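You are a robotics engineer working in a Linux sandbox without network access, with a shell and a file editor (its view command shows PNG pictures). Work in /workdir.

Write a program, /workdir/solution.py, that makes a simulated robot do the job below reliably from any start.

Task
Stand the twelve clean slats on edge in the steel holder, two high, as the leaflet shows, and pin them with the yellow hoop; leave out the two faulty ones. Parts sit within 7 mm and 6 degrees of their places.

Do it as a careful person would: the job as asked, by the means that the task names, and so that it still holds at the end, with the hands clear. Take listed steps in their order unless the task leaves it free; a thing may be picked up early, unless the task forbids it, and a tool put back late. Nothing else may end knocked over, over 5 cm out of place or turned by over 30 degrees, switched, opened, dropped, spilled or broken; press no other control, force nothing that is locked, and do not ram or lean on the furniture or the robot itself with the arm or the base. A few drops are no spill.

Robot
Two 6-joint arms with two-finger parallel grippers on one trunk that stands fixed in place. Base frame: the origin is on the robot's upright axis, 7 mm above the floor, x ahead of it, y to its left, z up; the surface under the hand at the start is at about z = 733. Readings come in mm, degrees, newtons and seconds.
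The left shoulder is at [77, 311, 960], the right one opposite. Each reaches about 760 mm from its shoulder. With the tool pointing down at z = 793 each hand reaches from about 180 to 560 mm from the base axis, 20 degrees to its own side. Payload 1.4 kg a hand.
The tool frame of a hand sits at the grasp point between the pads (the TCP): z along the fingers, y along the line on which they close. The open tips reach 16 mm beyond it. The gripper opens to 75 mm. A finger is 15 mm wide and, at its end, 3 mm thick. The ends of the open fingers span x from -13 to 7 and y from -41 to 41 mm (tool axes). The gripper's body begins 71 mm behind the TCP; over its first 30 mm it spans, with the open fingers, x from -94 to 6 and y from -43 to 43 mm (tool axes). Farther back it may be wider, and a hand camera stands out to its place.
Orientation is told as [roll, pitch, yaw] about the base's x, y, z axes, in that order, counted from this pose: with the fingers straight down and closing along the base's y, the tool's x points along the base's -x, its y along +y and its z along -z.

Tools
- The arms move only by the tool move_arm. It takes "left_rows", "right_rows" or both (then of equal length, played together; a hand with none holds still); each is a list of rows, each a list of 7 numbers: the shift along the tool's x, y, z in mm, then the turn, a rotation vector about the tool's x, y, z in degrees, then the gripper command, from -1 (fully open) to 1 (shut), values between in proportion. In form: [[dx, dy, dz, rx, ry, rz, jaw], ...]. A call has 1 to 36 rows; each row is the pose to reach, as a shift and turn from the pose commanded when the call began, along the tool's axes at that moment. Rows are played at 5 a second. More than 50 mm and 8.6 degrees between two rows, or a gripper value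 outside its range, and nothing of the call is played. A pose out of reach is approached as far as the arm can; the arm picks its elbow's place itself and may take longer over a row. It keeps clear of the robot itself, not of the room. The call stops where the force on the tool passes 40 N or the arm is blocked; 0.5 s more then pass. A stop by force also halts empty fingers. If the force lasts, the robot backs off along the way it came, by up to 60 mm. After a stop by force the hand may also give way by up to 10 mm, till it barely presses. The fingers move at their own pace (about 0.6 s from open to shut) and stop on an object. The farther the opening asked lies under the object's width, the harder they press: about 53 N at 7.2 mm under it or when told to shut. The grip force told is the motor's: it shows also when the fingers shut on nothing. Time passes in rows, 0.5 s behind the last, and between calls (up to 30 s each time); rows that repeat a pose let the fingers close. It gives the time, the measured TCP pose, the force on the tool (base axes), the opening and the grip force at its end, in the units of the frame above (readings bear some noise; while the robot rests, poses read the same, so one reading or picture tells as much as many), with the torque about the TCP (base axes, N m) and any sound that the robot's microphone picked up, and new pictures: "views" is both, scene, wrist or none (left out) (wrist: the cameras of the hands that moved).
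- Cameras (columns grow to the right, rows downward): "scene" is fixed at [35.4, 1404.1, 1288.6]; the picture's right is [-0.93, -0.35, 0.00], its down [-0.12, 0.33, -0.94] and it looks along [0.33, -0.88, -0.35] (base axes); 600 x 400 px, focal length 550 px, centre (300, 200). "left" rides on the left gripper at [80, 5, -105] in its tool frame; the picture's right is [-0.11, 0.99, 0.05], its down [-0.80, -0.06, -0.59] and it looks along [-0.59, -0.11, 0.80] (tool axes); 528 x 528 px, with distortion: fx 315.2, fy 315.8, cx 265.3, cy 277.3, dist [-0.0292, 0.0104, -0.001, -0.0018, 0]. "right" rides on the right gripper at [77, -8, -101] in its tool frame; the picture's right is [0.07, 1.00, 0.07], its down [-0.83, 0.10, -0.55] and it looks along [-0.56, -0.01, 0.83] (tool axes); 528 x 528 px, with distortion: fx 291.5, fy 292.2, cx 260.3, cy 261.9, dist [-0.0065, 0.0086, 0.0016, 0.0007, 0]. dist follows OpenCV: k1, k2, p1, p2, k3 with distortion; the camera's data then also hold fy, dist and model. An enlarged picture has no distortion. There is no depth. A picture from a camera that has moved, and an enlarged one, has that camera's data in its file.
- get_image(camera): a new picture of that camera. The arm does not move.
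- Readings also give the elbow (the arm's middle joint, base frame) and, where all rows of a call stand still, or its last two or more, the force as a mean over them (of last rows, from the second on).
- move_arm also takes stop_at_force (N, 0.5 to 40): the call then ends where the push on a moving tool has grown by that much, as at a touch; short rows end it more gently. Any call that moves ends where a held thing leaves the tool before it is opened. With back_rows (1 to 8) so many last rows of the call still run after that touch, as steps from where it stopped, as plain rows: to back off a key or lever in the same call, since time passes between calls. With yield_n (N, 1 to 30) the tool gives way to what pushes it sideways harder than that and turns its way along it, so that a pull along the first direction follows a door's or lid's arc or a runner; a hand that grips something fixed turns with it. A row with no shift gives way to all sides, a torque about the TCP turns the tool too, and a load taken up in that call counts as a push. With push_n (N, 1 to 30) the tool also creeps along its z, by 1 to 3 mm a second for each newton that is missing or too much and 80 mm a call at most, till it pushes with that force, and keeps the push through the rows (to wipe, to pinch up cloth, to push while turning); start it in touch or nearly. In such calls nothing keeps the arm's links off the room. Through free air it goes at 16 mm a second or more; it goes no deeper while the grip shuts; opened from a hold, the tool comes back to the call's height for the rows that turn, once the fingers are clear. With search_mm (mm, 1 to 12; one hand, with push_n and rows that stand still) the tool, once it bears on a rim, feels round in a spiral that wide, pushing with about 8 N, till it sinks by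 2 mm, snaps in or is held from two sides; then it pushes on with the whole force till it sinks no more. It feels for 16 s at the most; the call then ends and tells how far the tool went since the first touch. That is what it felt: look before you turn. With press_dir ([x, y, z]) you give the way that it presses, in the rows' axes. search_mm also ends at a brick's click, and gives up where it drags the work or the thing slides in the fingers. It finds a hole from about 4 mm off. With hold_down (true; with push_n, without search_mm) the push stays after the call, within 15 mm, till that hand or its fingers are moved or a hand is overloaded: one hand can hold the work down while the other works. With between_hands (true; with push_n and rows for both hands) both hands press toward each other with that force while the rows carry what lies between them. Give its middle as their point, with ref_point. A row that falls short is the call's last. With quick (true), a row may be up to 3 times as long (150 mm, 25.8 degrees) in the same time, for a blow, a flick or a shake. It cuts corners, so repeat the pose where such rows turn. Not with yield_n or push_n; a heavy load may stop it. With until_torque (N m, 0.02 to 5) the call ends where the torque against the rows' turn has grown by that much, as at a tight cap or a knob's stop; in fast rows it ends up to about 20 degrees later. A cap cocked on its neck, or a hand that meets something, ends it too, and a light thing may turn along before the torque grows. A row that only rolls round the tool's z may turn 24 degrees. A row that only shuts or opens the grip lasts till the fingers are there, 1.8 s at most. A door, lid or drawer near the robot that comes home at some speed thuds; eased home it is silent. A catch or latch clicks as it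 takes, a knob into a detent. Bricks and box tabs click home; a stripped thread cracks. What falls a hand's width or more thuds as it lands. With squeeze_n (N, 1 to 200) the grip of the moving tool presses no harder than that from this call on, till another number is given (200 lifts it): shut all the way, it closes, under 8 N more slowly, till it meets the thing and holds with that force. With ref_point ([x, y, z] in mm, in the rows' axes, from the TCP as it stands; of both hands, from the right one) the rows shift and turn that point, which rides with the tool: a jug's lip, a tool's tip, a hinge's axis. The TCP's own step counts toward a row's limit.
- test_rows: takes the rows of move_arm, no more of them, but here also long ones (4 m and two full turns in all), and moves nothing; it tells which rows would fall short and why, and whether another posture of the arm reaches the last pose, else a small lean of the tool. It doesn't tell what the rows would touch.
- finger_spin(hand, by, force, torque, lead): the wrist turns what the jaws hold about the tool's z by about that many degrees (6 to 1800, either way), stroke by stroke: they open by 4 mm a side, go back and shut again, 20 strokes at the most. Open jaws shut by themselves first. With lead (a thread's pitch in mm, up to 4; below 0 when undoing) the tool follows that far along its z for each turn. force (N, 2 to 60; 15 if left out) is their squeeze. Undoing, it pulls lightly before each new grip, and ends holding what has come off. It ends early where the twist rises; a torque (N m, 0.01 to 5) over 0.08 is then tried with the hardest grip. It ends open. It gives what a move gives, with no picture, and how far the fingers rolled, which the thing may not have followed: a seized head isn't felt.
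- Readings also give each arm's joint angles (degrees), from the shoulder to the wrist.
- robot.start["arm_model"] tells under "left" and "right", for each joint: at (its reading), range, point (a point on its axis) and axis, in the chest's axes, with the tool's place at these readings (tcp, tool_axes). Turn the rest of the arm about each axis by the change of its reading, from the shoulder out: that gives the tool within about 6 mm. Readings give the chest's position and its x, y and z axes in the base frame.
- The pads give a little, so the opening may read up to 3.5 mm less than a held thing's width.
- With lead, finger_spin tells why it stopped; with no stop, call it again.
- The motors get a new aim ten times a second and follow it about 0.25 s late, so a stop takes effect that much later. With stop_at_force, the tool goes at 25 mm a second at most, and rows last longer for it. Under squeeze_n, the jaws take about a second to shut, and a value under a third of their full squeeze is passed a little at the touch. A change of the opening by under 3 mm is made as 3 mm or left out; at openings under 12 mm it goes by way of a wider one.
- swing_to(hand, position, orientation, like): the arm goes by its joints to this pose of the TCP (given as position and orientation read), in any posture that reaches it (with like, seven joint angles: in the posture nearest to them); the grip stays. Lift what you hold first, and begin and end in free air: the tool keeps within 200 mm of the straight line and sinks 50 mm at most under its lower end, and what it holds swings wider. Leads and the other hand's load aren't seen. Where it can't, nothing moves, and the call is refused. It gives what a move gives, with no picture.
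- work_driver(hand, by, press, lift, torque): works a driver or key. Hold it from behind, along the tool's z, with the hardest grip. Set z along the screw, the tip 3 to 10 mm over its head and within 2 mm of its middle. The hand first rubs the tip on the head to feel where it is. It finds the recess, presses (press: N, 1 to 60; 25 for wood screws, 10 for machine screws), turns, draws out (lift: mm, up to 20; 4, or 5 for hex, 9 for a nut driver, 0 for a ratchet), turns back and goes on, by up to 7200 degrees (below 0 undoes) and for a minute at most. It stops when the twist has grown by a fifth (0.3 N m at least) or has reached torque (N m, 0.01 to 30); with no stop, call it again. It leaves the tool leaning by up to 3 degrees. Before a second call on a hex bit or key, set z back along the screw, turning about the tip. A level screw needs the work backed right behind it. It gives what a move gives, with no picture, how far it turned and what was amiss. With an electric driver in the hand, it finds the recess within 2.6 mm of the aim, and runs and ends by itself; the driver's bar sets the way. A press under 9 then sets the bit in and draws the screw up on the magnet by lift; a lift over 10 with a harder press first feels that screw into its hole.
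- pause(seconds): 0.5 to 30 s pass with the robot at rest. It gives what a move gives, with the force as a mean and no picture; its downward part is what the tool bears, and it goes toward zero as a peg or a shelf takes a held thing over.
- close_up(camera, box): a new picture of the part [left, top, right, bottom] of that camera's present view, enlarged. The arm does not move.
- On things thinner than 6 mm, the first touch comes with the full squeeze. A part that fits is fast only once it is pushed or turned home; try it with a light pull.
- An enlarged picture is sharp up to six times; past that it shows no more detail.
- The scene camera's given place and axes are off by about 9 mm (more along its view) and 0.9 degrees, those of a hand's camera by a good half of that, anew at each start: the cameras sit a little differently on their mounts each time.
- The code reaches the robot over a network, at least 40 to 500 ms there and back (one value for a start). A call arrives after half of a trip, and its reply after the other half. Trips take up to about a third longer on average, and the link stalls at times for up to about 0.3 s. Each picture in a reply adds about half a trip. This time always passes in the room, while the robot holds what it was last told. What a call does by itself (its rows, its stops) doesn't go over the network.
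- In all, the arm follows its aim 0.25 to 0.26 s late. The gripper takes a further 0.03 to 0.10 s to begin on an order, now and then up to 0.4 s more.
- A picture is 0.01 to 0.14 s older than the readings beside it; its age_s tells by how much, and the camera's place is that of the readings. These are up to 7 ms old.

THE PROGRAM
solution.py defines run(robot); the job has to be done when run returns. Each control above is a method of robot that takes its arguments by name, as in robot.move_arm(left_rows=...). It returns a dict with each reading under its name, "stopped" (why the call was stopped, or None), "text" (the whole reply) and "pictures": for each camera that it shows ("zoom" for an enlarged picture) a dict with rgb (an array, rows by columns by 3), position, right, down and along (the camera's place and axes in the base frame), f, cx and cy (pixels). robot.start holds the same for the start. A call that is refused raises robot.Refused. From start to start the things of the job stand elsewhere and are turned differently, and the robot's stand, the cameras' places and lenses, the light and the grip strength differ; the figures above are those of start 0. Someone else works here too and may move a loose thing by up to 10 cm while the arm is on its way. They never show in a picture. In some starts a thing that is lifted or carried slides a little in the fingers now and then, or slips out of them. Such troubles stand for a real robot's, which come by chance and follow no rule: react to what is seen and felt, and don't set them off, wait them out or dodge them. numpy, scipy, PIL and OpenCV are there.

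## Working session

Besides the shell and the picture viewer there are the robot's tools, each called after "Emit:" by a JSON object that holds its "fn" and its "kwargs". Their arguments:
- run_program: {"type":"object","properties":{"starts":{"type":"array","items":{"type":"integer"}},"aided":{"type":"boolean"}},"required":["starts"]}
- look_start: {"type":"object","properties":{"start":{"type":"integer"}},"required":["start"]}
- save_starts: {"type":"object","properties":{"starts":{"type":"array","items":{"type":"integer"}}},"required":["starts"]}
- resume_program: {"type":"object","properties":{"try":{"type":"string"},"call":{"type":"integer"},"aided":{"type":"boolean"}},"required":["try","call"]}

Start 0 reads:
time: 0.0
left_position: [261.6, 466.4, 1006.7]
left_orientation: [0.7, 0.0, 0.3]
left_wrist_force: [-0.4, -0.2, 0.9]
left_wrist_torque: [-0.01, 0.01, 0.0]
left_opening: 74.9
left_finger_force: 0.0
left_joint angles: [-33.8, 5.3, 0.0, 93.0, 81.3, 90.6, -33.5]
left_elbow: [96.9, 325.1, 1222.9]
right_position: [301.6, -141.2, 1007.4]
right_orientation: [0.2, 0.2, 0.1]
right_wrist_force: [-0.7, 0.1, -0.1]
right_wrist_torque: [-0.02, -0.01, 0.0]
right_opening: 74.9
right_finger_force: 0.1
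right_joint angles: [28.9, 12.3, 0.0, 84.7, 83.1, 89.8, 28.8]
right_elbow: [126.9, -262.9, 1217.9]
chest position: [0.1, -0.1, 959.9]
chest axes: [[1.0, 0.0002, 0.0], [-0.0002, 1.0, 0.0], [0.0, 0.0, 1.0]]
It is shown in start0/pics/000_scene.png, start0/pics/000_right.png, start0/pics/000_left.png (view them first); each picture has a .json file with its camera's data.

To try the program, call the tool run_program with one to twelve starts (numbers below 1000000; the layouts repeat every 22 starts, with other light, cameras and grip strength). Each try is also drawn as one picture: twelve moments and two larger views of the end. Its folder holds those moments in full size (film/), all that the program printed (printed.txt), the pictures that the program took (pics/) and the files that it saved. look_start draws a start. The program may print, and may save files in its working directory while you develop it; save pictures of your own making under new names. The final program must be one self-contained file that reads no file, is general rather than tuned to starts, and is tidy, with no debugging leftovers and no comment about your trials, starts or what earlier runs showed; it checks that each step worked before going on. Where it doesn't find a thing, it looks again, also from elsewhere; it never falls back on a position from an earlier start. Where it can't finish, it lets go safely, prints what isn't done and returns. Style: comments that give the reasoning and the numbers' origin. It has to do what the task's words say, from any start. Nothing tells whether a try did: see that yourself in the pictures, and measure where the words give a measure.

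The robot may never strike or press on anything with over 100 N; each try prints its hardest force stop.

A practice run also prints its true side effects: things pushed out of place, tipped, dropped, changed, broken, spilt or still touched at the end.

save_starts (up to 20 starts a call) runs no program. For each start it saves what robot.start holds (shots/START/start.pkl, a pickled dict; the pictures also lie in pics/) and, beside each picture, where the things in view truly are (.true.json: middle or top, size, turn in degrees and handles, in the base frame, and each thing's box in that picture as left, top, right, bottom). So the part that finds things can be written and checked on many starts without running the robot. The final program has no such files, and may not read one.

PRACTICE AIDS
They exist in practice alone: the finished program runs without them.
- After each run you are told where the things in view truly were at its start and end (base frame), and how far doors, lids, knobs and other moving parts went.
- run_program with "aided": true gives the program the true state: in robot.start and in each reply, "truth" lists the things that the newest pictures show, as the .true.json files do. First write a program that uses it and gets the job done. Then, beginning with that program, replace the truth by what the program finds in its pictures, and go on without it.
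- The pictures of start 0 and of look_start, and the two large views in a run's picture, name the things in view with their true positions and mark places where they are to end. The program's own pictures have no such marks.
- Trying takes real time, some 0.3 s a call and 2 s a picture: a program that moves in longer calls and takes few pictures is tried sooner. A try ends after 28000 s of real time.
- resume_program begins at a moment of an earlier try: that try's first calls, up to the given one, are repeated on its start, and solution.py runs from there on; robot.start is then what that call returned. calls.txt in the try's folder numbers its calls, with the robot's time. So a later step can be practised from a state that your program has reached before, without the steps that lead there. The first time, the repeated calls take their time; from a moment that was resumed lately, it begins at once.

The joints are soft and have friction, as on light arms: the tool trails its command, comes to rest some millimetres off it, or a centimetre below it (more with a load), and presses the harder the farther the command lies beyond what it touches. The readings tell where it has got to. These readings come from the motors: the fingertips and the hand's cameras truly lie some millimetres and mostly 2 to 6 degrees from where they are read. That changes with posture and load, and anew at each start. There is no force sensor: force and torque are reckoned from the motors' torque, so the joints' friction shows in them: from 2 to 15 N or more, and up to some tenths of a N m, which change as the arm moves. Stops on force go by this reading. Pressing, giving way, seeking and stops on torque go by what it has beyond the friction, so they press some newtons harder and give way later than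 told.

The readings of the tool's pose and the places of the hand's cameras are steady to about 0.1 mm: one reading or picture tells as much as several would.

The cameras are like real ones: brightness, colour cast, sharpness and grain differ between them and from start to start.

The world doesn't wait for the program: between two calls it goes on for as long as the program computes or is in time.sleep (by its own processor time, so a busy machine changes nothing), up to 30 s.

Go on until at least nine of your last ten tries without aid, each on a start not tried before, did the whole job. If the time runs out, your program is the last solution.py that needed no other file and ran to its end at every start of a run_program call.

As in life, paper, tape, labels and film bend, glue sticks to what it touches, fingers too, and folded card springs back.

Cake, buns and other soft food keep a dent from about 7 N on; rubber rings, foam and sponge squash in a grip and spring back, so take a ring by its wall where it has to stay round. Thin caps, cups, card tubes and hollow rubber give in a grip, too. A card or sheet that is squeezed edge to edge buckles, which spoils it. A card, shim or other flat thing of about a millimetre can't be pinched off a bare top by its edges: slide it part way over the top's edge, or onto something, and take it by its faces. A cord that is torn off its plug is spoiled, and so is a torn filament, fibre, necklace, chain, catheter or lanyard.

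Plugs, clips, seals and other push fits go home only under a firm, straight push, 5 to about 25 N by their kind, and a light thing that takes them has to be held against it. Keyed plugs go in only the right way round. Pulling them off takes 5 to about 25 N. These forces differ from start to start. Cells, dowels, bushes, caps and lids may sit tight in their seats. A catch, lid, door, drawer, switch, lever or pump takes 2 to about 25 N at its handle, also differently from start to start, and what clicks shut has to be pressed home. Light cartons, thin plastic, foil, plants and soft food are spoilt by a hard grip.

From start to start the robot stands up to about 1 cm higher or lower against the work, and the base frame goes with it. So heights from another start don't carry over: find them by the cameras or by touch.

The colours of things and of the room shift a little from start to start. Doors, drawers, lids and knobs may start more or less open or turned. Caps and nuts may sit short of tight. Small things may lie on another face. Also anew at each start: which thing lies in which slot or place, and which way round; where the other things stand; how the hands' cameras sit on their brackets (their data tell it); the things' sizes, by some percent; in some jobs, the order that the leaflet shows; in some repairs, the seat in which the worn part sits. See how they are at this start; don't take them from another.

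```bash
cd /workdir; ls -laR . | head -50; cat start0/pics/*.json; nproc; free -g
```

```text
.:
total 16
drwxr-xr-x  4 agent agent 4096 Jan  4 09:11 .
drwxr-xr-x 22 root  root  4096 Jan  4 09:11 ..
drwxr-xr-x  2 agent agent 4096 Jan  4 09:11 pics
drwxr-xr-x  3 agent agent 4096 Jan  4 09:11 start0

./pics:
total 8
drwxr-xr-x 2 agent agent 4096 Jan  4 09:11 .
drwxr-xr-x 4 agent agent 4096 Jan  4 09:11 ..

./start0:
total 12
drwxr-xr-x 3 agent agent 4096 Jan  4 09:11 .
drwxr-xr-x 4 agent agent 4096 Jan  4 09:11 ..
drwxr-xr-x 2 agent agent 4096 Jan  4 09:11 pics

./start0/pics:
total 1060
drwxr-xr-x 2 agent agent   4096 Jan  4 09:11 .
drwxr-xr-x 3 agent agent   4096 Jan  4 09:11 ..
-rw-r--r-- 1 agent agent    275 Jan  1  1970 000_left.json
-rw-r--r-- 1 agent agent 412130 Jan  1  1970 000_left.png
-rw-r--r-- 1 agent agent    276 Jan  1  1970 000_right.json
-rw-r--r-- 1 agent agent 342106 Jan  1  1970 000_right.png
-rw-r--r-- 1 agent agent    196 Jan  1  1970 000_scene.json
-rw-r--r-- 1 agent agent 306979 Jan  1  1970 000_scene.png
{"position": [181.7, 469.2, 1110.9], "right": [0.11, 0.9932, -0.0375], "down": [0.8025, -0.0665, 0.5929], "along": [0.5864, -0.0953, -0.8044], "f": 315.2, "cx": 265.3, "cy": 277.3, "fy": 315.8, "dist": [-0.0292, 0.0104, -0.001, -0.0018, 0], "model": "radial", "age_s": 0.051}{"position": [224.9, -149.2, 1109.1], "right": [-0.0716, 0.9955, -0.0619], "down": [0.8297, 0.0939, 0.5503], "along": [0.5536, -0.012, -0.8327], "f": 291.5, "cx": 260.3, "cy": 261.9, "fy": 292.2, "dist": [-0.0065, 0.0086, 0.0016, 0.0007, 0], "model": "radial", "age_s": 0.039}{"position": [35.4, 1404.1, 1288.6], "right": [-0.9349, -0.3549, 0.0], "down": [-0.1237, 0.326, -0.9373], "along": [0.3326, -0.8762, -0.3487], "f": 549.5, "cx": 300.0, "cy": 200.0, "age_s": 0.023}2
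               total        used        free      shared  buff/cache   available
Mem:               3           0           3           0           0           3
Swap:              0           0           0
```

View /workdir/start0/pics/000_scene.png

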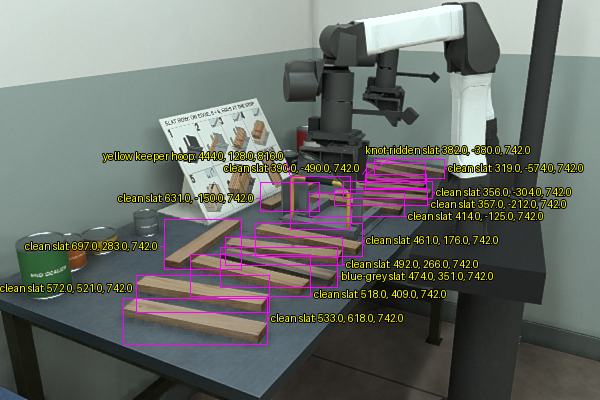

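View /workdir/start0/pics/000_right.png

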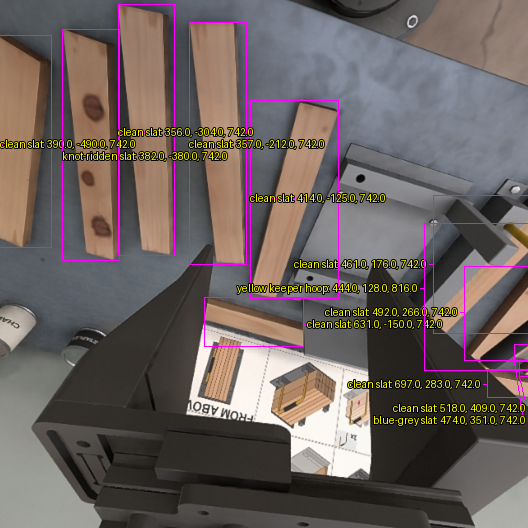

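View /workdir/start0/pics/000_left.png

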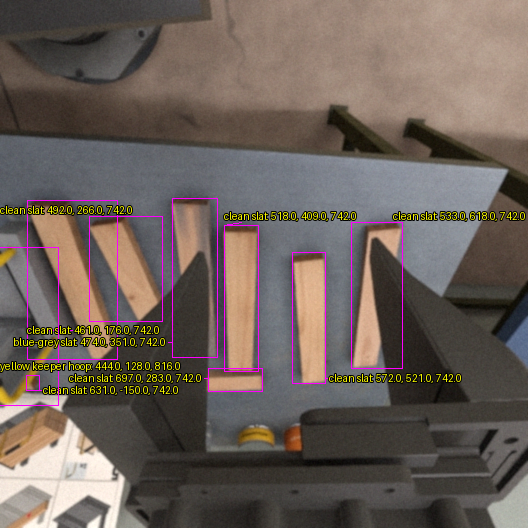

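Emit:
{"fn": "save_starts", "kwargs": {"starts": [0,1,2,3,4,5,6,7,8,9,10,11,12,13,14,15,16,17,18,19]}}

```text
shots/0: start.pkl, pics/000_scene.true.json, pics/000_right.true.json, pics/000_left.true.json
shots/1: start.pkl, pics/000_scene.true.json, pics/000_right.true.json, pics/000_left.true.json
shots/2: start.pkl, pics/000_scene.true.json, pics/000_right.true.json, pics/000_left.true.json
shots/3: start.pkl, pics/000_scene.true.json, pics/000_right.true.json, pics/000_left.true.json
shots/4: start.pkl, pics/000_scene.true.json, pics/000_right.true.json, pics/000_left.true.json
shots/5: start.pkl, pics/000_scene.true.json, pics/000_right.true.json, pics/000_left.true.json
shots/6: start.pkl, pics/000_scene.true.json, pics/000_right.true.json, pics/000_left.true.json
shots/7: start.pkl, pics/000_scene.true.json, pics/000_right.true.json, pics/000_left.true.json
shots/8: start.pkl, pics/000_scene.true.json, pics/000_right.true.json, pics/000_left.true.json
shots/9: start.pkl, pics/000_scene.true.json, pics/000_right.true.json, pics/000_left.true.json
shots/10: start.pkl, pics/000_scene.true.json, pics/000_right.true.json, pics/000_left.true.json
shots/11: start.pkl, pics/000_scene.true.json, pics/000_right.true.json, pics/000_left.true.json
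shots/12: start.pkl, pics/000_scene.true.json, pics/000_right.true.json, pics/000_left.true.json
shots/13: start.pkl, pics/000_scene.true.json, pics/000_right.true.json, pics/000_left.true.json
shots/14: start.pkl, pics/000_scene.true.json, pics/000_right.true.json, pics/000_left.true.json
shots/15: start.pkl, pics/000_scene.true.json, pics/000_right.true.json, pics/000_left.true.json
shots/16: start.pkl, pics/000_scene.true.json, pics/000_right.true.json, pics/000_left.true.json
shots/17: start.pkl, pics/000_scene.true.json, pics/000_right.true.json, pics/000_left.true.json
shots/18: start.pkl, pics/000_scene.true.json, pics/000_right.true.json, pics/000_left.true.json
shots/19: start.pkl, pics/000_scene.true.json, pics/000_right.true.json, pics/000_left.true.json
```

Emit:
{"fn": "look_start", "kwargs": {"start": 1}}

```text
time: 0.0
left_position: [232.3, 495.2, 1012.0]
left_orientation: [0.8, 0.1, 0.1]
left_wrist_force: [-0.2, -0.3, 0.9]
left_wrist_torque: [0.02, 0.03, 0.01]
left_opening: 74.9
left_finger_force: 0.1
left_joint angles: [-41.7, 4.1, 0.0, 93.1, 82.3, 90.7, -41.6]
left_elbow: [89.0, 326.1, 1222.7]
right_position: [288.3, -425.6, 1010.3]
right_orientation: [-0.7, 0.1, -0.2]
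right_wrist_force: [0.1, 0.0, 0.1]
right_wrist_torque: [-0.04, -0.02, 0.0]
right_opening: 74.9
right_finger_force: 0.1
right_joint angles: [-24.4, 6.2, 0.0, 91.2, 82.4, 90.7, -24.2]
right_elbow: [104.0, -319.9, 1222.0]
chest position: [-0.0, -0.0, 960.1]
chest axes: [[1.0, -0.0002, 0.0], [0.0002, 1.0, 0.0], [0.0, 0.0, 1.0]]
pictures: runs/002_start1/pics/000_scene.png, runs/002_start1/pics/000_right.png, runs/002_start1/pics/000_left.png
```

```bash
cd /workdir; ls -R shots/0; cat shots/0/pics/000_scene.true.json; python3 -c "
import pickle
d=pickle.load(open('shots/0/start.pkl','rb'))
for k,v in d.items():
    if k=='pictures':
        for c,p in v.items(): print(c,{a:(b.shape if a=='rgb' else b) for a,b in p.items()})
    else: print(k,v)
"; python3 -c "import cv2,scipy,numpy,sys;print(cv2.__version__,scipy.__version__,numpy.__version__,sys.version)"; pip list 2>/dev/null; which gcc g++ cc
```

```text
shots/0:
pics
start.pkl

shots/0/pics:
000_left.json
000_left.png
000_left.true.json
000_right.json
000_right.png
000_right.true.json
000_scene.json
000_scene.png
000_scene.true.json
{"time_s": 0.0, "things": [{"name": "clean slat", "centre": [461.0, 176.0, 742.0], "size": [287.0, 43.0, 18.0], "yaw": -7.0, "tilt": 0, "foot_top_z": [733.0, 752.0], "box": [255, 223, 362, 256]}, {"name": "clean slat", "centre": [492.0, 266.0, 742.0], "size": [287.0, 43.0, 18.0], "yaw": 3.0, "tilt": 0, "foot_top_z": [733.0, 752.0], "box": [225, 237, 342, 265]}, {"name": "clean slat", "centre": [518.0, 409.0, 742.0], "size": [287.0, 43.0, 18.0], "yaw": -7.0, "tilt": 0, "foot_top_z": [733.0, 752.0], "box": [190, 254, 310, 296]}, {"name": "clean slat", "centre": [572.0, 521.0, 742.0], "size": [287.0, 43.0, 18.0], "yaw": 2.0, "tilt": 0, "foot_top_z": [733.0, 752.0], "box": [136, 275, 269, 312]},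 {"name": "clean slat", "centre": [533.0, 618.0, 742.0], "size": [287.0, 43.0, 18.0], "yaw": 1.0, "tilt": 0, "foot_top_z": [733.0, 752.0], "box": [123, 298, 267, 344]}, {"name": "clean slat", "centre": [414.0, -125.0, 742.0], "size": [287.0, 43.0, 18.0], "yaw": -5.0, "tilt": 0, "foot_top_z": [733.0, 752.0], "box": [309, 193, 404, 216]}, {"name": "clean slat", "centre": [357.0, -212.0, 742.0], "size": [287.0, 43.0, 18.0], "yaw": 7.0, "tilt": 0, "foot_top_z": [733.0, 752.0], "box": [334, 189, 427, 205]}, {"name": "clean slat", "centre": [356.0, -304.0, 742.0], "size": [287.0, 43.0, 18.0], "yaw": -3.0, "tilt": 0, "foot_top_z": [733.0, 752.0], "box": [343, 181, 432, 198]}, {"name": "clean slat", "centre": [390.0, -490.0, 742.0], "size": [287.0, 43.0, 18.0], "yaw": -24.0, "tilt": 0, "foot_top_z": [733.0, 752.0], "box": [366, 163, 425, 183]}, {"name": "clean slat", "centre": [319.0, -574.0, 742.0], "size": [287.0, 43.0, 18.0], "yaw": -15.0, "tilt": 0, "foot_top_z": [733.0, 752.0], "box": [374, 159, 444, 178]}, {"name": "clean slat", "centre": [697.0, 283.0, 742.0], "size": [287.0, 43.0, 18.0], "yaw": -93.0, "tilt": 0, "foot_top_z": [733.0, 752.0], "box": [164, 219, 241, 269]}, {"name": "clean slat", "centre": [631.0, -150.0, 742.0], "size": [287.0, 43.0, 18.0], "yaw": 79.0, "tilt": 0, "foot_top_z": [733.0, 752.0], "box": [260, 182, 319, 211]}, {"name": "yellow keeper hoop", "centre": [444.0, 128.0, 816.0], "size": [17.0, 172.0, 157.0], "yaw": -99.0, "tilt": 0, "foot_top_z": [737.0, 894.0], "box": [290, 176, 350, 229]}, {"name": "blue-grey slat", "centre": [474.0, 351.0, 742.0], "size": [287.0, 43.0, 18.0], "yaw": -8.0, "tilt": 0, "foot_top_z": [733.0, 752.0], "box": [220, 247, 337, 287]}, {"name": "knot-ridden slat", "centre": [382.0, -380.0, 742.0], "size": [287.0, 43.0, 18.0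], "yaw": -9.0, "tilt": 0, "foot_top_z": [733.0, 752.0], "box": [365, 174, 426, 188]}]}stopped None
text time: 0.0
left_position: [261.6, 466.4, 1006.7]
left_orientation: [0.7, 0.0, 0.3]
left_wrist_force: [-0.4, -0.2, 0.9]
left_wrist_torque: [-0.01, 0.01, 0.0]
left_opening: 74.9
left_finger_force: 0.0
left_joint angles: [-33.8, 5.3, 0.0, 93.0, 81.3, 90.6, -33.5]
left_elbow: [96.9, 325.1, 1222.9]
right_position: [301.6, -141.2, 1007.4]
right_orientation: [0.2, 0.2, 0.1]
right_wrist_force: [-0.7, 0.1, -0.1]
right_wrist_torque: [-0.02, -0.01, 0.0]
right_opening: 74.9
right_finger_force: 0.1
right_joint angles: [28.9, 12.3, 0.0, 84.7, 83.1, 89.8, 28.8]
right_elbow: [126.9, -262.9, 1217.9]
chest position: [0.1, -0.1, 959.9]
chest axes: [[1.0, 0.0002, 0.0], [-0.0002, 1.0, 0.0], [0.0, 0.0, 1.0]]
time 0.0
left_position [261.6, 466.4, 1006.7]
left_orientation [0.7, 0.0, 0.3]
left_wrist_force [-0.4, -0.2, 0.9]
left_wrist_torque [-0.01, 0.01, 0.0]
left_opening 74.9
left_finger_force 0.0
left_joint angles [-33.8, 5.3, 0.0, 93.0, 81.3, 90.6, -33.5]
left_elbow [96.9, 325.1, 1222.9]
right_position [301.6, -141.2, 1007.4]
right_orientation [0.2, 0.2, 0.1]
right_wrist_force [-0.7, 0.1, -0.1]
right_wrist_torque [-0.02, -0.01, 0.0]
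right_opening 74.9
right_finger_force 0.1
right_joint angles [28.9, 12.3, 0.0, 84.7, 83.1, 89.8, 28.8]
right_elbow [126.9, -262.9, 1217.9]
chest position [0.1, -0.1, 959.9]
chest axes [[1.0, 0.0002, 0.0], [-0.0002, 1.0, 0.0], [0.0, 0.0, 1.0]]
scene {'position': array([  35.4, 1404.1, 1288.6]), 'right': array([-0.9349, -0.3549,  0.    ]), 'down': array([-0.1237,  0.326 , -0.9373]), 'along': array([ 0.3326, -0.8762, -0.3487]), 'f': 549.5, 'cx': 300.0, 'cy': 200.0, 'age_s': 0.023, 'rgb': (400, 600, 3)}
right {'position': array([ 224.9, -149.2, 1109.1]), 'right': array([-0.0716,  0.9955, -0.0619]), 'down': array([0.8297, 0.0939, 0.5503]), 'along': array([ 0.5536, -0.012 , -0.8327]), 'f': 291.5, 'cx': 260.3, 'cy': 261.9, 'fy': 292.2, 'dist': array([-0.0065,  0.0086,  0.0016,  0.0007,  0.    ]), 'model': 'radial', 'age_s': 0.039, 'rgb': (528, 528, 3)}
left {'position': array([ 181.7,  469.2, 1110.9]), 'right': array([ 0.11  ,  0.9932, -0.0375]), 'down': array([ 0.8025, -0.0665,  0.5929]), 'along': array([ 0.5864, -0.0953, -0.8044]), 'f': 315.2, 'cx': 265.3, 'cy': 277.3, 'fy': 315.8, 'dist': array([-0.0292,  0.0104, -0.001 , -0.0018,  0.    ]), 'model': 'radial', 'age_s': 0.051, 'rgb': (528, 528, 3)}
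arm_model {'left': {'at': [-33.77, 5.28, 0.0, 93.03, 81.32, 90.63, -33.48], 'range': [[-148.0, 173.0], [-88.0, 118.0], [0.0, 0.0], [2.0, 175.0], [-88.0, 88.0], [2.0, 178.0], [-118.0, 118.0]], 'point': [[60.0, 300.0, -40.9], [76.6, 311.1, 0.0], [76.6, 311.1, 0.0], [96.8, 324.6, 262.9], [305.5, 464.2, 286.8], [338.8, 486.4, 213.1], [305.9, 464.9, 177.5]], 'axis': [[0.0, 0.0, -1.0], [-0.5559, 0.8312, 0.0], [0.0, 0.0, 0.0], [-0.5559, 0.8312, 0.0], [-0.5559, 0.8312, 0.0], [0.8312, 0.5559, 0.0065], [0.0007, -0.0128, 0.9999]], 'slides': [False, False, False, False, False, False, False], 'tcp': [261.8, 466.4, 46.6], 'tool_axes': [[-1.0, -0.0052, 0.0006], [-0.0052, 0.9999, 0.0128], [-0.0007, 0.0128, -0.9999]]}, 'right': {'at': [28.94, 12.32, 0.0, 84.69, 83.05, 89.76, 28.82], 'range': [[-148.0, 173.0], [-88.0, 118.0], [0.0, 0.0], [2.0, 175.0], [-88.0, 88.0], [2.0, 178.0], [-118.0, 118.0]], 'point': [[60.0, -300.0, -40.9], [77.5, -290.3, 0.0], [77.5, -290.3, 0.0], [126.8, -263.0, 257.9], [346.0, -141.8, 287.5], [380.5, -122.8, 213.5], [345.8, -141.8, 178.3]], 'axis': [[0.0, 0.0, 1.0], [-0.4839, 0.8751, 0.0], [0.0, 0.0, 0.0], [-0.4839, 0.8751, 0.0], [-0.4839, 0.8751, 0.0], [-0.8751, -0.4839, 0.0011], [-0.003, 0.003, -1.0]], 'slides': [False, False, False, False, False, False, False], 'tcp': [301.5, -141.5, 47.4], 'tool_axes': [[-1.0, -0.002, 0.003], [-0.002, 1.0, 0.0031], [-0.003, 0.003, -1.0]]}}
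4.12.0 1.16.1 2.3.5 3.13.15 (main, Aug  5 2026, 12:25:43) [GCC 15.3.0]which: no gcc in (/usr/local/sbin:/usr/local/bin:/usr/sbin:/usr/bin:/sbin:/bin)
which: no g++ in (/usr/local/sbin:/usr/local/bin:/usr/sbin:/usr/bin:/sbin:/bin)
which: no cc in (/usr/local/sbin:/usr/local/bin:/usr/sbin:/usr/bin:/sbin:/bin)
```

View /workdir/runs/002_start1/pics/000_scene.png

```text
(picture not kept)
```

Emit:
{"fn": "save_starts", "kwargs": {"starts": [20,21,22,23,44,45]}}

```text
shots/20: start.pkl, pics/000_scene.true.json, pics/000_right.true.json, pics/000_left.true.json
shots/21: start.pkl, pics/000_scene.true.json, pics/000_right.true.json, pics/000_left.true.json
shots/22: start.pkl, pics/000_scene.true.json, pics/000_right.true.json, pics/000_left.true.json
shots/23: start.pkl, pics/000_scene.true.json, pics/000_right.true.json, pics/000_left.true.json
shots/44: start.pkl, pics/000_scene.true.json, pics/000_right.true.json, pics/000_left.true.json
shots/45: start.pkl, pics/000_scene.true.json, pics/000_right.true.json, pics/000_left.true.json
```

```bash
cd /workdir; cat > lay.py <<'E'
import json,glob,pickle,numpy as np,cv2
ims=[]
for s in list(range(24)):
    T={}
    for c in ['scene','left','right']:
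        for t in json.load(open(f'shots/{s}/pics/000_{c}.true.json'))['things']:
            T[(t['name'],tuple(t['centre']))]=t
    d=pickle.load(open(f'shots/{s}/start.pkl','rb'))
    im=np.full((260,500,3),255,np.uint8)
    P=lambda x,y:(int(250-y*0.28),int(250-x*0.28))
    for t in T.values():
        c=t['centre'];a=np.radians(t['yaw']);u=np.array([np.cos(a),np.sin(a)]);v=np.array([-u[1],u[0]])
        pts=[np.array(c[:2])+i*u*t['size'][0]/2+j*v*t['size'][1]/2 for i,j in[(1,1),(1,-1),(-1,-1),(-1,1)]]
        col=(0,200,255) if 'hoop' in t['name'] else (80,130,200) if 'clean' in t['name'] else (255,0,0)
        cv2.fillPoly(im,[np.array([P(*p) for p in pts])],col)
    for h in['left','right']:
        cv2.circle(im,P(*d[h+'_position'][:2]),4,(0,0,255),-1)
    for y in(300,-300):
        cv2.circle(im,P(60,y),4,(0,0,0),-1);cv2.circle(im,P(60,y),int(.28*560),(0,0,0),1)
    cv2.putText(im,str(s),(5,20),0,.6,(0,0,0),2)
    cv2.rectangle(im,(0,0),(499,259),(0,0,0))
    ims.append(im)
    print(s,len(T),[(t['name'],t['centre'],t['size'],t['yaw'],t['foot_top_z']) for t in T.values() if 'clean' not in t['name']])
cv2.imwrite('lay.png',np.vstack([np.hstack(ims[i:i+4]) for i in range(0,24,4)]))
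E
python3 lay.py
cat > solution.py <<'E'
import numpy as np
def run(robot):
    r=robot.close_up(camera='scene',box=[150,90,290,230])
    print(r['text'])
    r=robot.close_up(camera='scene',box=[270,150,390,250])
    r=robot.close_up(camera='right',box=[170,300,390,500])
    r=robot.close_up(camera='right',box=[280,120,528,400])
    print({k:(v if k!='rgb' else v.shape) for k,v in r['pictures']['zoom'].items()})
    print(robot.start.get('truth'))
    print([a for a in dir(robot)])
E
```

```text
0 15 [('yellow keeper hoop', [444.0, 128.0, 816.0], [17.0, 172.0, 157.0], -99.0, [737.0, 894.0]), ('blue-grey slat', [474.0, 351.0, 742.0], [287.0, 43.0, 18.0], -8.0, [733.0, 752.0]), ('knot-ridden slat', [382.0, -380.0, 742.0], [287.0, 43.0, 18.0], -9.0, [733.0, 752.0])]
1 15 [('yellow keeper hoop', [444.0, 200.0, 822.0], [18.0, 181.0, 165.0], -86.0, [740.0, 905.0]), ('blue-grey slat', [425.0, 424.0, 745.0], [302.0, 45.0, 19.0], 5.0, [736.0, 755.0]), ('knot-ridden slat', [491.0, -310.0, 745.0], [302.0, 45.0, 19.0], 3.0, [736.0, 755.0])]
2 15 [('yellow keeper hoop', [383.0, 163.0, 819.0], [19.0, 186.0, 170.0], -77.0, [734.0, 904.0]), ('blue-grey slat', [330.0, 381.0, 740.0], [311.0, 47.0, 20.0], 14.0, [730.0, 750.0]), ('knot-ridden slat', [509.0, -334.0, 740.0], [311.0, 47.0, 20.0], 12.0, [730.0, 750.0])]
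3 15 [('yellow keeper hoop', [496.0, 116.0, 830.0], [18.0, 183.0, 166.0], -89.0, [746.0, 913.0]), ('blue-grey slat', [489.0, 340.0, 752.0], [304.0, 46.0, 19.0], 2.0, [742.0, 762.0]), ('knot-ridden slat', [516.0, -405.0, 752.0], [304.0, 46.0, 19.0], 4.0, [742.0, 762.0])]
4 15 [('yellow keeper hoop', [485.0, 138.0, 832.0], [19.0, 185.0, 169.0], -90.0, [748.0, 917.0]), ('knot-ridden slat', [496.0, -373.0, 754.0], [308.0, 46.0, 20.0], -1.0, [744.0, 763.0]), ('blue-grey slat', [483.0, 363.0, 754.0], [308.0, 46.0, 20.0], 1.0, [744.0, 763.0])]
5 15 [('yellow keeper hoop', [462.0, 211.0, 830.0], [19.0, 191.0, 174.0], -88.0, [743.0, 917.0]), ('blue-grey slat', [452.0, 436.0, 749.0], [318.0, 48.0, 20.0], 2.0, [739.0, 759.0]), ('knot-ridden slat', [500.0, -300.0, 749.0], [318.0, 48.0, 20.0], -2.0, [739.0, 759.0])]
6 15 [('yellow keeper hoop', [455.0, 306.0, 823.0], [18.0, 182.0, 166.0], -82.0, [740.0, 906.0]), ('knot-ridden slat', [539.0, -199.0, 746.0], [304.0, 46.0, 19.0], 7.0, [736.0, 755.0]), ('blue-grey slat', [420.0, 528.0, 746.0], [304.0, 46.0, 19.0], 9.0, [736.0, 755.0])]
7 15 [('yellow keeper hoop', [467.0, 45.0, 821.0], [17.0, 168.0, 153.0], -93.0, [745.0, 897.0]), ('knot-ridden slat', [448.0, -469.0, 750.0], [279.0, 42.0, 18.0], -3.0, [741.0, 759.0]), ('blue-grey slat', [475.0, 274.0, 750.0], [279.0, 42.0, 18.0], 5.0, [741.0, 759.0])]
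8 15 [('yellow keeper hoop', [457.0, 200.0, 838.0], [19.0, 188.0, 171.0], -84.0, [752.0, 924.0]), ('knot-ridden slat', [528.0, -307.0, 758.0], [313.0, 47.0, 20.0], 6.0, [748.0, 768.0]), ('blue-grey slat', [429.0, 418.0, 758.0], [313.0, 47.0, 20.0], 10.0, [748.0, 768.0])]
9 15 [('yellow keeper hoop', [432.0, 191.0, 823.0], [17.0, 169.0, 154.0], -81.0, [746.0, 900.0]), ('blue-grey slat', [399.0, 414.0, 751.0], [282.0, 42.0, 18.0], 11.0, [742.0, 760.0]), ('knot-ridden slat', [518.0, -314.0, 751.0], [282.0, 42.0, 18.0], 3.0, [742.0, 760.0])]
10 15 [('yellow keeper hoop', [429.0, 90.0, 816.0], [18.0, 179.0, 163.0], -92.0, [735.0, 898.0]), ('blue-grey slat', [434.0, 315.0, 740.0], [298.0, 45.0, 19.0], -2.0, [731.0, 750.0]), ('knot-ridden slat', [420.0, -420.0, 740.0], [298.0, 45.0, 19.0], 3.0, [731.0, 750.0])]
11 15 [('yellow keeper hoop', [432.0, 170.0, 837.0], [19.0, 192.0, 175.0], -90.0, [749.0, 924.0]), ('knot-ridden slat', [432.0, -346.0, 755.0], [320.0, 48.0, 20.0], -8.0, [745.0, 765.0]), ('blue-grey slat', [429.0, 395.0, 755.0], [320.0, 48.0, 20.0], 1.0, [745.0, 765.0])]
12 15 [('yellow keeper hoop', [431.0, 195.0, 832.0], [18.0, 182.0, 166.0], -76.0, [749.0, 915.0]), ('knot-ridden slat', [566.0, -304.0, 755.0], [304.0, 46.0, 19.0], 14.0, [745.0, 764.0]), ('blue-grey slat', [377.0, 413.0, 755.0], [304.0, 46.0, 19.0], 13.0, [745.0, 764.0])]
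13 15 [('yellow keeper hoop', [495.0, 50.0, 819.0], [18.0, 185.0, 169.0], -98.0, [735.0, 903.0]), ('knot-ridden slat', [432.0, -462.0, 740.0], [308.0, 46.0, 20.0], -12.0, [731.0, 750.0]), ('blue-grey slat', [524.0, 273.0, 740.0], [308.0, 46.0, 20.0], -8.0, [731.0, 750.0])]
14 15 [('yellow keeper hoop', [449.0, 49.0, 823.0], [18.0, 176.0, 160.0], -103.0, [743.0, 903.0]), ('blue-grey slat', [494.0, 269.0, 748.0], [293.0, 44.0, 19.0], -12.0, [739.0, 758.0]), ('knot-ridden slat', [351.0, -454.0, 748.0], [293.0, 44.0, 19.0], -13.0, [739.0, 758.0])]
15 15 [('yellow keeper hoop', [477.0, 148.0, 831.0], [19.0, 194.0, 177.0], -86.0, [742.0, 919.0]), ('knot-ridden slat', [522.0, -362.0, 748.0], [323.0, 49.0, 20.0], 3.0, [738.0, 759.0]), ('blue-grey slat', [459.0, 372.0, 748.0], [323.0, 49.0, 20.0], 4.0, [738.0, 759.0])]
16 15 [('yellow keeper hoop', [464.0, 155.0, 830.0], [18.0, 181.0, 165.0], -82.0, [747.0, 912.0]), ('blue-grey slat', [428.0, 377.0, 753.0], [302.0, 45.0, 19.0], 9.0, [743.0, 762.0]), ('knot-ridden slat', [554.0, -353.0, 753.0], [302.0, 45.0, 19.0], 6.0, [743.0, 762.0])]
17 15 [('yellow keeper hoop', [452.0, 115.0, 833.0], [18.0, 180.0, 164.0], -99.0, [751.0, 915.0]), ('blue-grey slat', [483.0, 338.0, 757.0], [300.0, 45.0, 19.0], -8.0, [748.0, 766.0]), ('knot-ridden slat', [387.0, -388.0, 757.0], [300.0, 45.0, 19.0], -8.0, [748.0, 766.0])]
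18 15 [('yellow keeper hoop', [507.0, 126.0, 831.0], [18.0, 180.0, 164.0], -94.0, [749.0, 913.0]), ('knot-ridden slat', [486.0, -385.0, 754.0], [301.0, 45.0, 19.0], -5.0, [745.0, 764.0]), ('blue-grey slat', [518.0, 351.0, 754.0], [301.0, 45.0, 19.0], -3.0, [745.0, 764.0])]
19 15 [('yellow keeper hoop', [438.0, 180.0, 832.0], [18.0, 176.0, 161.0], -89.0, [751.0, 912.0]), ('knot-ridden slat', [458.0, -332.0, 757.0], [294.0, 44.0, 19.0], 0.0, [747.0, 766.0]), ('blue-grey slat', [431.0, 405.0, 757.0], [294.0, 44.0, 19.0], 2.0, [747.0, 766.0])]
20 15 [('yellow keeper hoop', [414.0, 278.0, 827.0], [17.0, 171.0, 156.0], -87.0, [749.0, 905.0]), ('knot-ridden slat', [459.0, -225.0, 754.0], [285.0, 43.0, 18.0], -3.0, [745.0, 763.0]), ('blue-grey slat', [396.0, 507.0, 754.0], [285.0, 43.0, 18.0], 4.0, [745.0, 763.0])]
21 15 [('yellow keeper hoop', [436.0, 105.0, 831.0], [18.0, 185.0, 168.0], -92.0, [747.0, 916.0]), ('knot-ridden slat', [433.0, -407.0, 753.0], [308.0, 46.0, 20.0], -3.0, [743.0, 763.0]), ('blue-grey slat', [444.0, 329.0, 753.0], [308.0, 46.0, 20.0], 1.0, [743.0, 763.0])]
22 15 [('yellow keeper hoop', [444.0, 128.0, 816.0], [17.0, 172.0, 157.0], -99.0, [737.0, 894.0]), ('blue-grey slat', [474.0, 351.0, 742.0], [287.0, 43.0, 18.0], -8.0, [733.0, 752.0]), ('knot-ridden slat', [382.0, -380.0, 742.0], [287.0, 43.0, 18.0], -9.0, [733.0, 752.0])]
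23 15 [('yellow keeper hoop', [444.0, 200.0, 822.0], [18.0, 181.0, 165.0], -86.0, [740.0, 905.0]), ('blue-grey slat', [425.0, 424.0, 745.0], [302.0, 45.0, 19.0], 5.0, [736.0, 755.0]), ('knot-ridden slat', [491.0, -310.0, 745.0], [302.0, 45.0, 19.0], 3.0, [736.0, 755.0])]
```

View /workdir/lay.png

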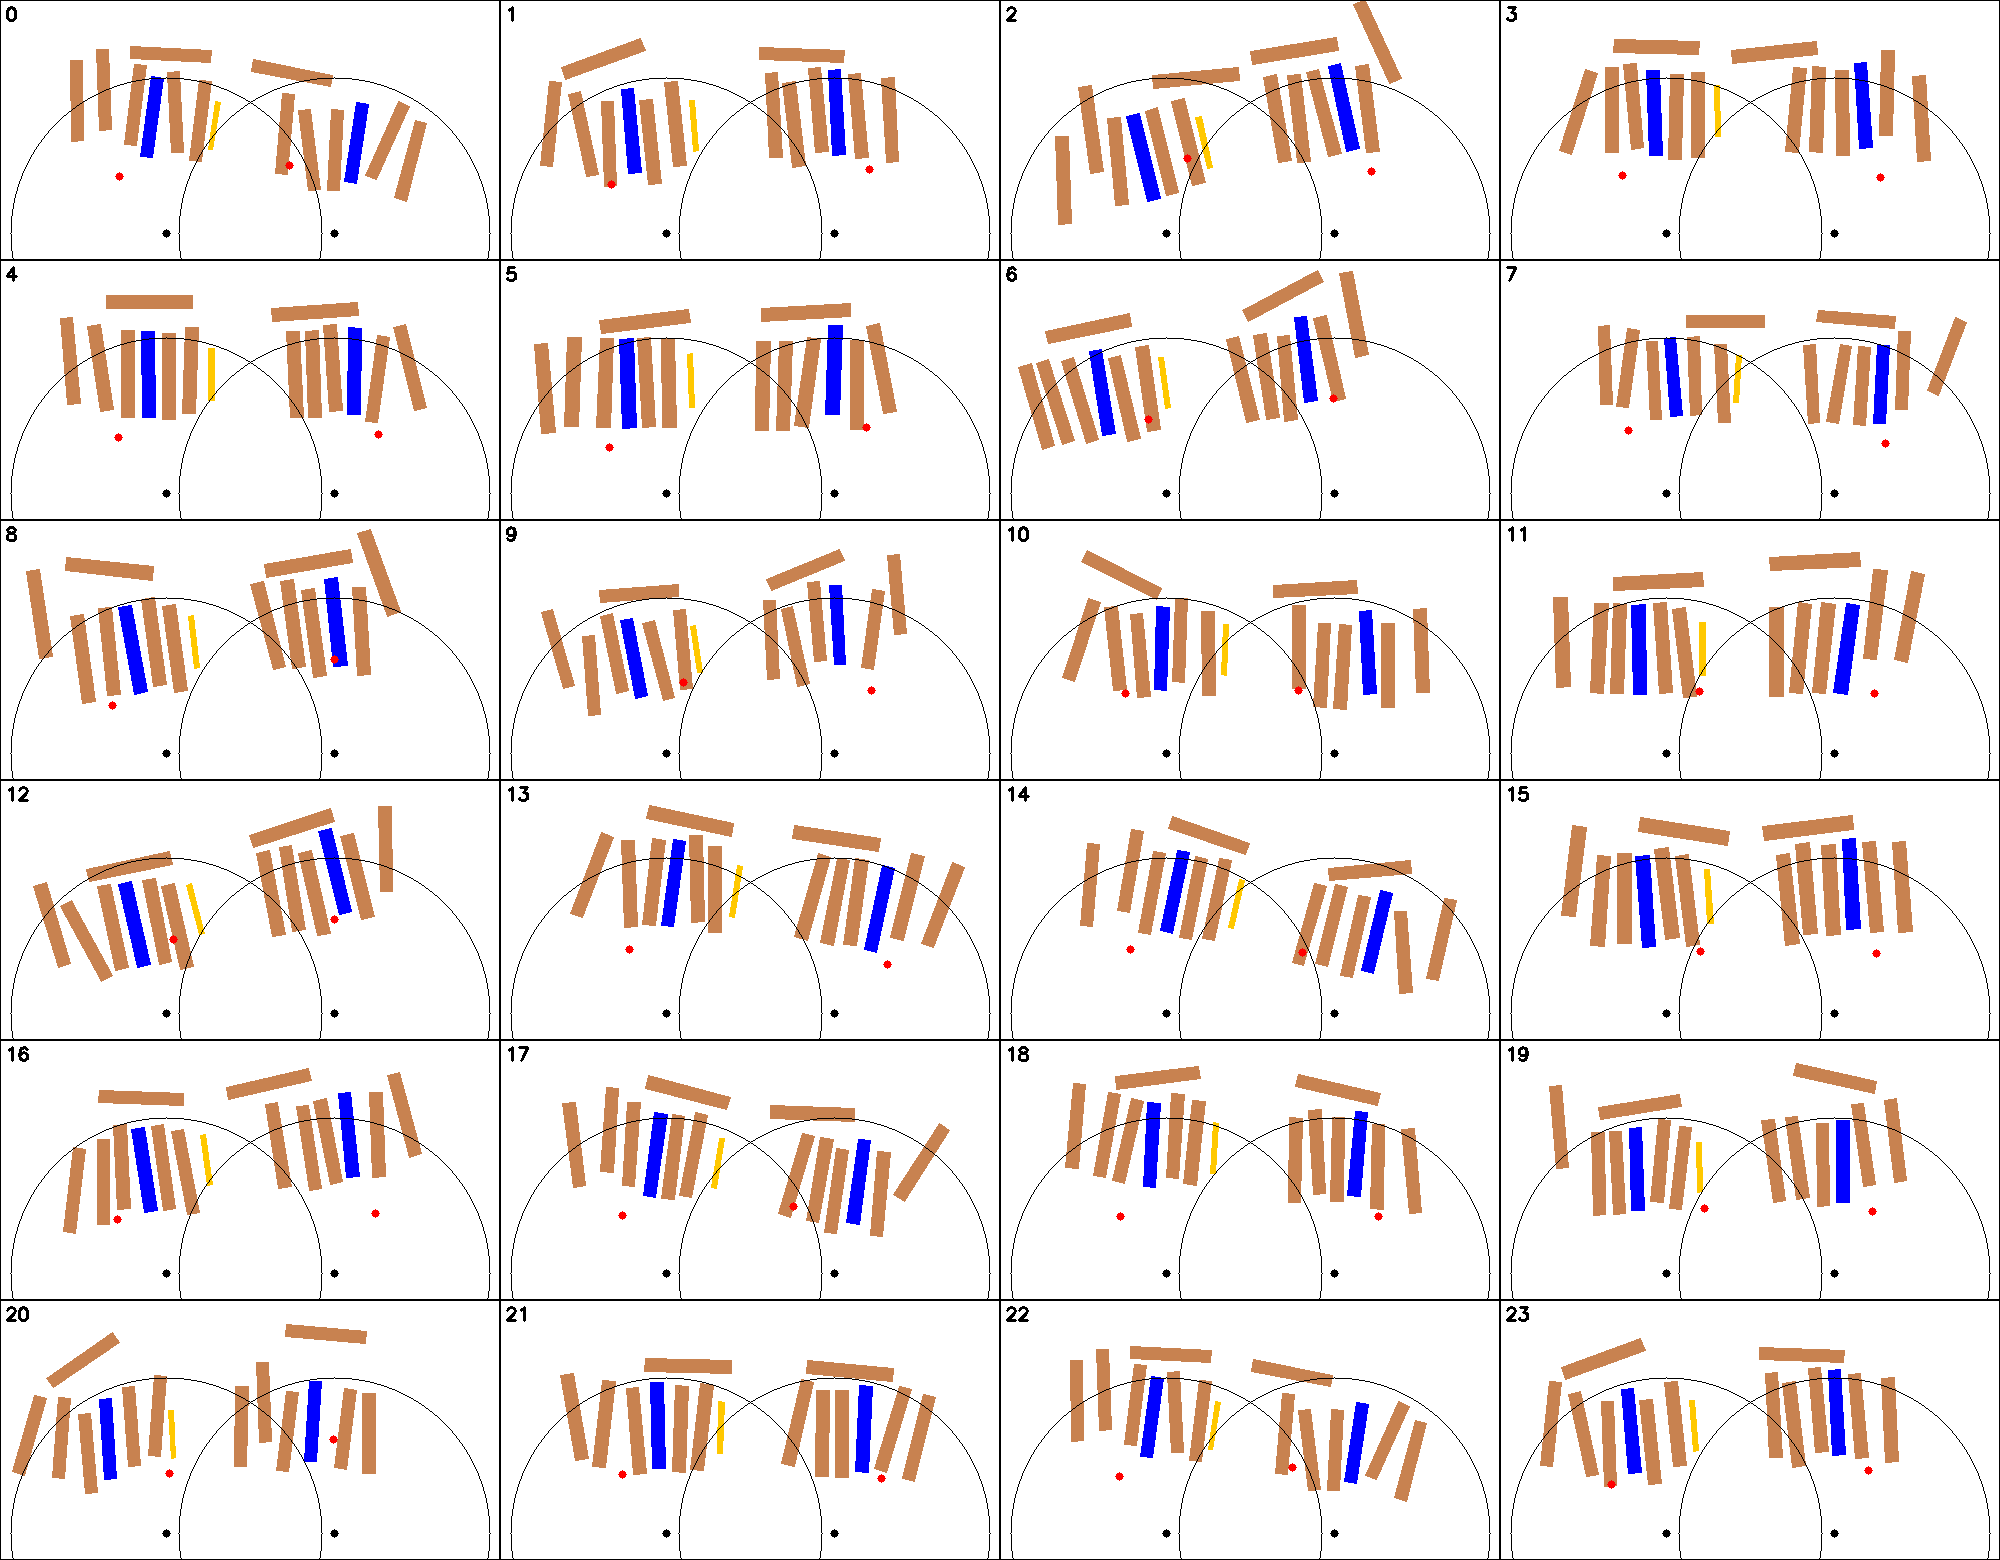

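Emit:
{"fn": "run_program", "kwargs": {"starts": [0], "aided": true}}

```text
start 0: the program ran to its end; ended at 1 s after 4 calls; force stops 0; side effects: none; picture: runs/004_start0/film.png
truly, at the start (base frame, mm): clean slat middle [461.0, 176.0, 742.0], turned -7.0 degrees; clean slat middle [492.0, 266.0, 742.0], turned 3.0 degrees; clean slat middle [518.0, 409.0, 742.0], turned -7.0 degrees; clean slat middle [572.0, 521.0, 742.0], turned 2.0 degrees; clean slat middle [533.0, 618.0, 742.0], turned 1.0 degrees; clean slat middle [414.0, -125.0, 742.0], turned -5.0 degrees; clean slat middle [357.0, -212.0, 742.0], turned 7.0 degrees; clean slat middle [356.0, -304.0, 742.0], turned -3.0 degrees; clean slat middle [390.0, -490.0, 742.0], turned -24.0 degrees; clean slat middle [319.0, -574.0, 742.0], turned -15.0 degrees; clean slat middle [697.0, 283.0, 742.0], turned -93.0 degrees; clean slat middle [631.0, -150.0, 742.0], turned 79.0 degrees; yellow keeper hoop middle [444.0, 128.0, 816.0], turned -99.0 degrees; blue-grey slat middle [474.0, 351.0, 742.0], turned -8.0 degrees; knot-ridden slat middle [382.0, -380.0, 742.0], turned -9.0 degrees
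truly, at the end (base frame, mm): clean slat middle [461.0, 176.0, 742.0], turned -7.0 degrees; clean slat middle [492.0, 266.0, 742.0], turned 3.0 degrees; clean slat middle [518.0, 409.0, 742.0], turned -7.0 degrees; clean slat middle [572.0, 521.0, 742.0], turned 2.0 degrees; clean slat middle [533.0, 618.0, 742.0], turned 1.0 degrees; clean slat middle [414.0, -125.0, 742.0], turned -5.0 degrees; clean slat middle [357.0, -212.0, 742.0], turned 7.0 degrees; clean slat middle [356.0, -304.0, 742.0], turned -3.0 degrees; clean slat middle [390.0, -490.0, 742.0], turned -24.0 degrees; clean slat middle [319.0, -574.0, 742.0], turned -15.0 degrees; clean slat middle [697.0, 283.0, 742.0], turned -93.0 degrees; clean slat middle [631.0, -150.0, 742.0], turned 79.0 degrees; yellow keeper hoop middle [444.0, 128.0, 816.0], turned -99.0 degrees; blue-grey slat middle [474.0, 351.0, 742.0], turned -8.0 degrees; knot-ridden slat middle [382.0, -380.0, 742.0], turned -9.0 degrees
oot_top_z': [733.0, 752.0]}, {'name': 'clean slat', 'centre': [492.0, 266.0, 742.0], 'size': [287.0, 43.0, 18.0], 'yaw': 3.0, 'tilt': 0, 'foot_top_z': [733.0, 752.0]}, {'name': 'clean slat', 'centre': [518.0, 409.0, 742.0], 'size': [287.0, 43.0, 18.0], 'yaw': -7.0, 'tilt': 0, 'foot_top_z': [733.0, 752.0]}, {'name': 'clean slat', 'centre': [572.0, 521.0, 742.0], 'size': [287.0, 43.0, 18.0], 'yaw': 2.0, 'tilt': 0, 'foot_top_z': [733.0, 752.0]}, {'name': 'clean slat', 'centre': [533.0, 618.0, 742.0], 'size': [287.0, 43.0, 18.0], 'yaw': 1.0, 'tilt': 0, 'foot_top_z': [733.0, 752.0]}, {'name': 'clean slat', 'centre': [414.0, -125.0, 742.0], 'size': [287.0, 43.0, 18.0], 'yaw': -5.0, 'tilt': 0, 'foot_top_z': [733.0, 752.0]}, {'name': 'clean slat', 'centre': [357.0, -212.0, 742.0], 'size': [287.0, 43.0, 18.0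], 'yaw': 7.0, 'tilt': 0, 'foot_top_z': [733.0, 752.0]}, {'name': 'clean slat', 'centre': [356.0, -304.0, 742.0], 'size': [287.0, 43.0, 18.0], 'yaw': -3.0, 'tilt': 0, 'foot_top_z': [733.0, 752.0]}, {'name': 'clean slat', 'centre': [390.0, -490.0, 742.0], 'size': [287.0, 43.0, 18.0], 'yaw': -24.0, 'tilt': 0, 'foot_top_z': [733.0, 752.0]}, {'name': 'clean slat', 'centre': [319.0, -574.0, 742.0], 'size': [287.0, 43.0, 18.0], 'yaw': -15.0, 'tilt': 0, 'foot_top_z': [733.0, 752.0]}, {'name': 'clean slat', 'centre': [697.0, 283.0, 742.0], 'size': [287.0, 43.0, 18.0], 'yaw': -93.0, 'tilt': 0, 'foot_top_z': [733.0, 752.0]}, {'name': 'clean slat', 'centre': [631.0, -150.0, 742.0], 'size': [287.0, 43.0, 18.0], 'yaw': 79.0, 'tilt': 0, 'foot_top_z': [733.0, 752.0]}, {'name': 'yellow keeper hoop', 'centre': [444.0, 128.0, 816.0], 'size': [17.0, 172.0, 157.0], 'yaw': -99.0, 'tilt': 0, 'foot_top_z': [737.0, 894.0]}, {'name': 'blue-grey slat', 'centre': [474.0, 351.0, 742.0], 'size': [287.0, 43.0, 18.0], 'yaw': -8.0, 'tilt': 0, 'foot_top_z': [733.0, 752.0]}, {'name': 'knot-ridden slat', 'centre': [382.0, -380.0, 742.0], 'size': [287.0, 43.0, 18.0], 'yaw': -9.0, 'tilt': 0, 'foot_top_z': [733.0, 752.0]}]
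['Refused', '__class__', '__copy__', '__deepcopy__', '__delattr__', '__dict__', '__dir__', '__doc__', '__eq__', '__firstlineno__', '__format__', '__ge__', '__getattr__', '__getattribute__', '__getstate__', '__gt__', '__hash__', '__init__', '__init_subclass__', '__le__', '__lt__', '__module__', '__ne__', '__new__', '__reduce__', '__reduce_ex__', '__repr__', '__setattr__', '__sizeof__', '__static_attributes__', '__str__', '__subclasshook__', '__weakref__', '_answer', '_n', 'start']
```

```bash
cd /workdir; ls -R runs/004_start0; head -c 1500 runs/004_start0/printed.txt; cat runs/004_start0/calls.txt
```

```text
runs/004_start0:
calls.txt
film
film.png
pics
printed.txt
solution.py

runs/004_start0/film:
00_0s.png
01_0s.png
02_0s.png
03_0s.png
04_0s.png
05_0s.png
06_1s.png
07_1s.png
08_1s.png
09_1s.png
10_1s.png
11_1s.png

runs/004_start0/pics:
000_left.json
000_left.png
000_right.json
000_right.png
000_scene.json
000_scene.png
001_zoom.json
001_zoom.png
002_zoom.json
002_zoom.png
003_zoom.json
003_zoom.png
004_zoom.json
004_zoom.png
2.86 times; it has an f, cx and cy of its own
{'position': array([ 225. , -149.4, 1109.1]), 'right': array([-0.0708,  0.9956, -0.0618]), 'down': array([0.8297, 0.0932, 0.5503]), 'along': array([ 0.5536, -0.0124, -0.8327]), 'f': 550.4, 'cx': 18.7, 'cy': 268.2, 'age_s': 0.045, 'rgb': (528, 528, 3)}
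[{'name': 'clean slat', 'centre': [461.0, 176.0, 742.0], 'size': [287.0, 43.0, 18.0], 'yaw': -7.0, 'tilt': 0, 'foot_top_z': [733.0, 752.0]}, {'name': 'clean slat', 'centre': [492.0, 266.0, 742.0], 'size': [287.0, 43.0, 18.0], 'yaw': 3.0, 'tilt': 0, 'foot_top_z': [733.0, 752.0]}, {'name': 'clean slat', 'centre': [518.0, 409.0, 742.0], 'size': [287.0, 43.0, 18.0], 'yaw': -7.0, 'tilt': 0, 'foot_top_z': [733.0, 752.0]}, {'name': 'clean slat', 'centre': [572.0, 521.0, 742.0], 'size': [287.0, 43.0, 18.0], 'yaw': 2.0, 'tilt': 0, 'foot_top_z': [733.0, 752.0]}, {'name': 'clean slat', 'centre': [533.0, 618.0, 742.0], 'size': [287.0, 43.0, 18.0], 'yaw': 1.0, 'tilt': 0, 'foot_top_z': [733.0, 752.0]}, {'name': 'clean slat', 'centre': [414.0, -125.0, 742.0], 'size': [287.0, 43.0, 18.0], 'yaw': -5.0, 'tilt': 0, 'foot_top_z': [733.0, 752.0]}, {'name': 'clean slat', 'centre': [357.0, -212.0, 742.0], 'size': [287.0, 43.0, 18.0], 'yaw': 7.0, 'tilt': 0, 'foot_top_z': [733.0, 752.0]}, {'name': 'clean slat', 'centre': [356.0, -304.0, 742.0], 'size': [287.0, 43.0, 18.0], 'yaw': -3.0, 'tilt': 0, 'foot_top_z': [733.0, 752.0]}, {'name': 'clean slat', 'centre': [390.0, -490.0, 742.0], 'size': [287.0, 43.0, 18.1 0.1 s close_up
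2 0.3 s close_up
3 0.5 s close_up
4 0.7 s close_up
```

View /workdir/runs/004_start0/film.png

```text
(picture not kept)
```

View /workdir/runs/004_start0/pics/001_zoom.png

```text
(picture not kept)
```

View /workdir/runs/004_start0/pics/002_zoom.png

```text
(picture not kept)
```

View /workdir/runs/004_start0/pics/003_zoom.png

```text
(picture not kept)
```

View /workdir/runs/004_start0/pics/004_zoom.png

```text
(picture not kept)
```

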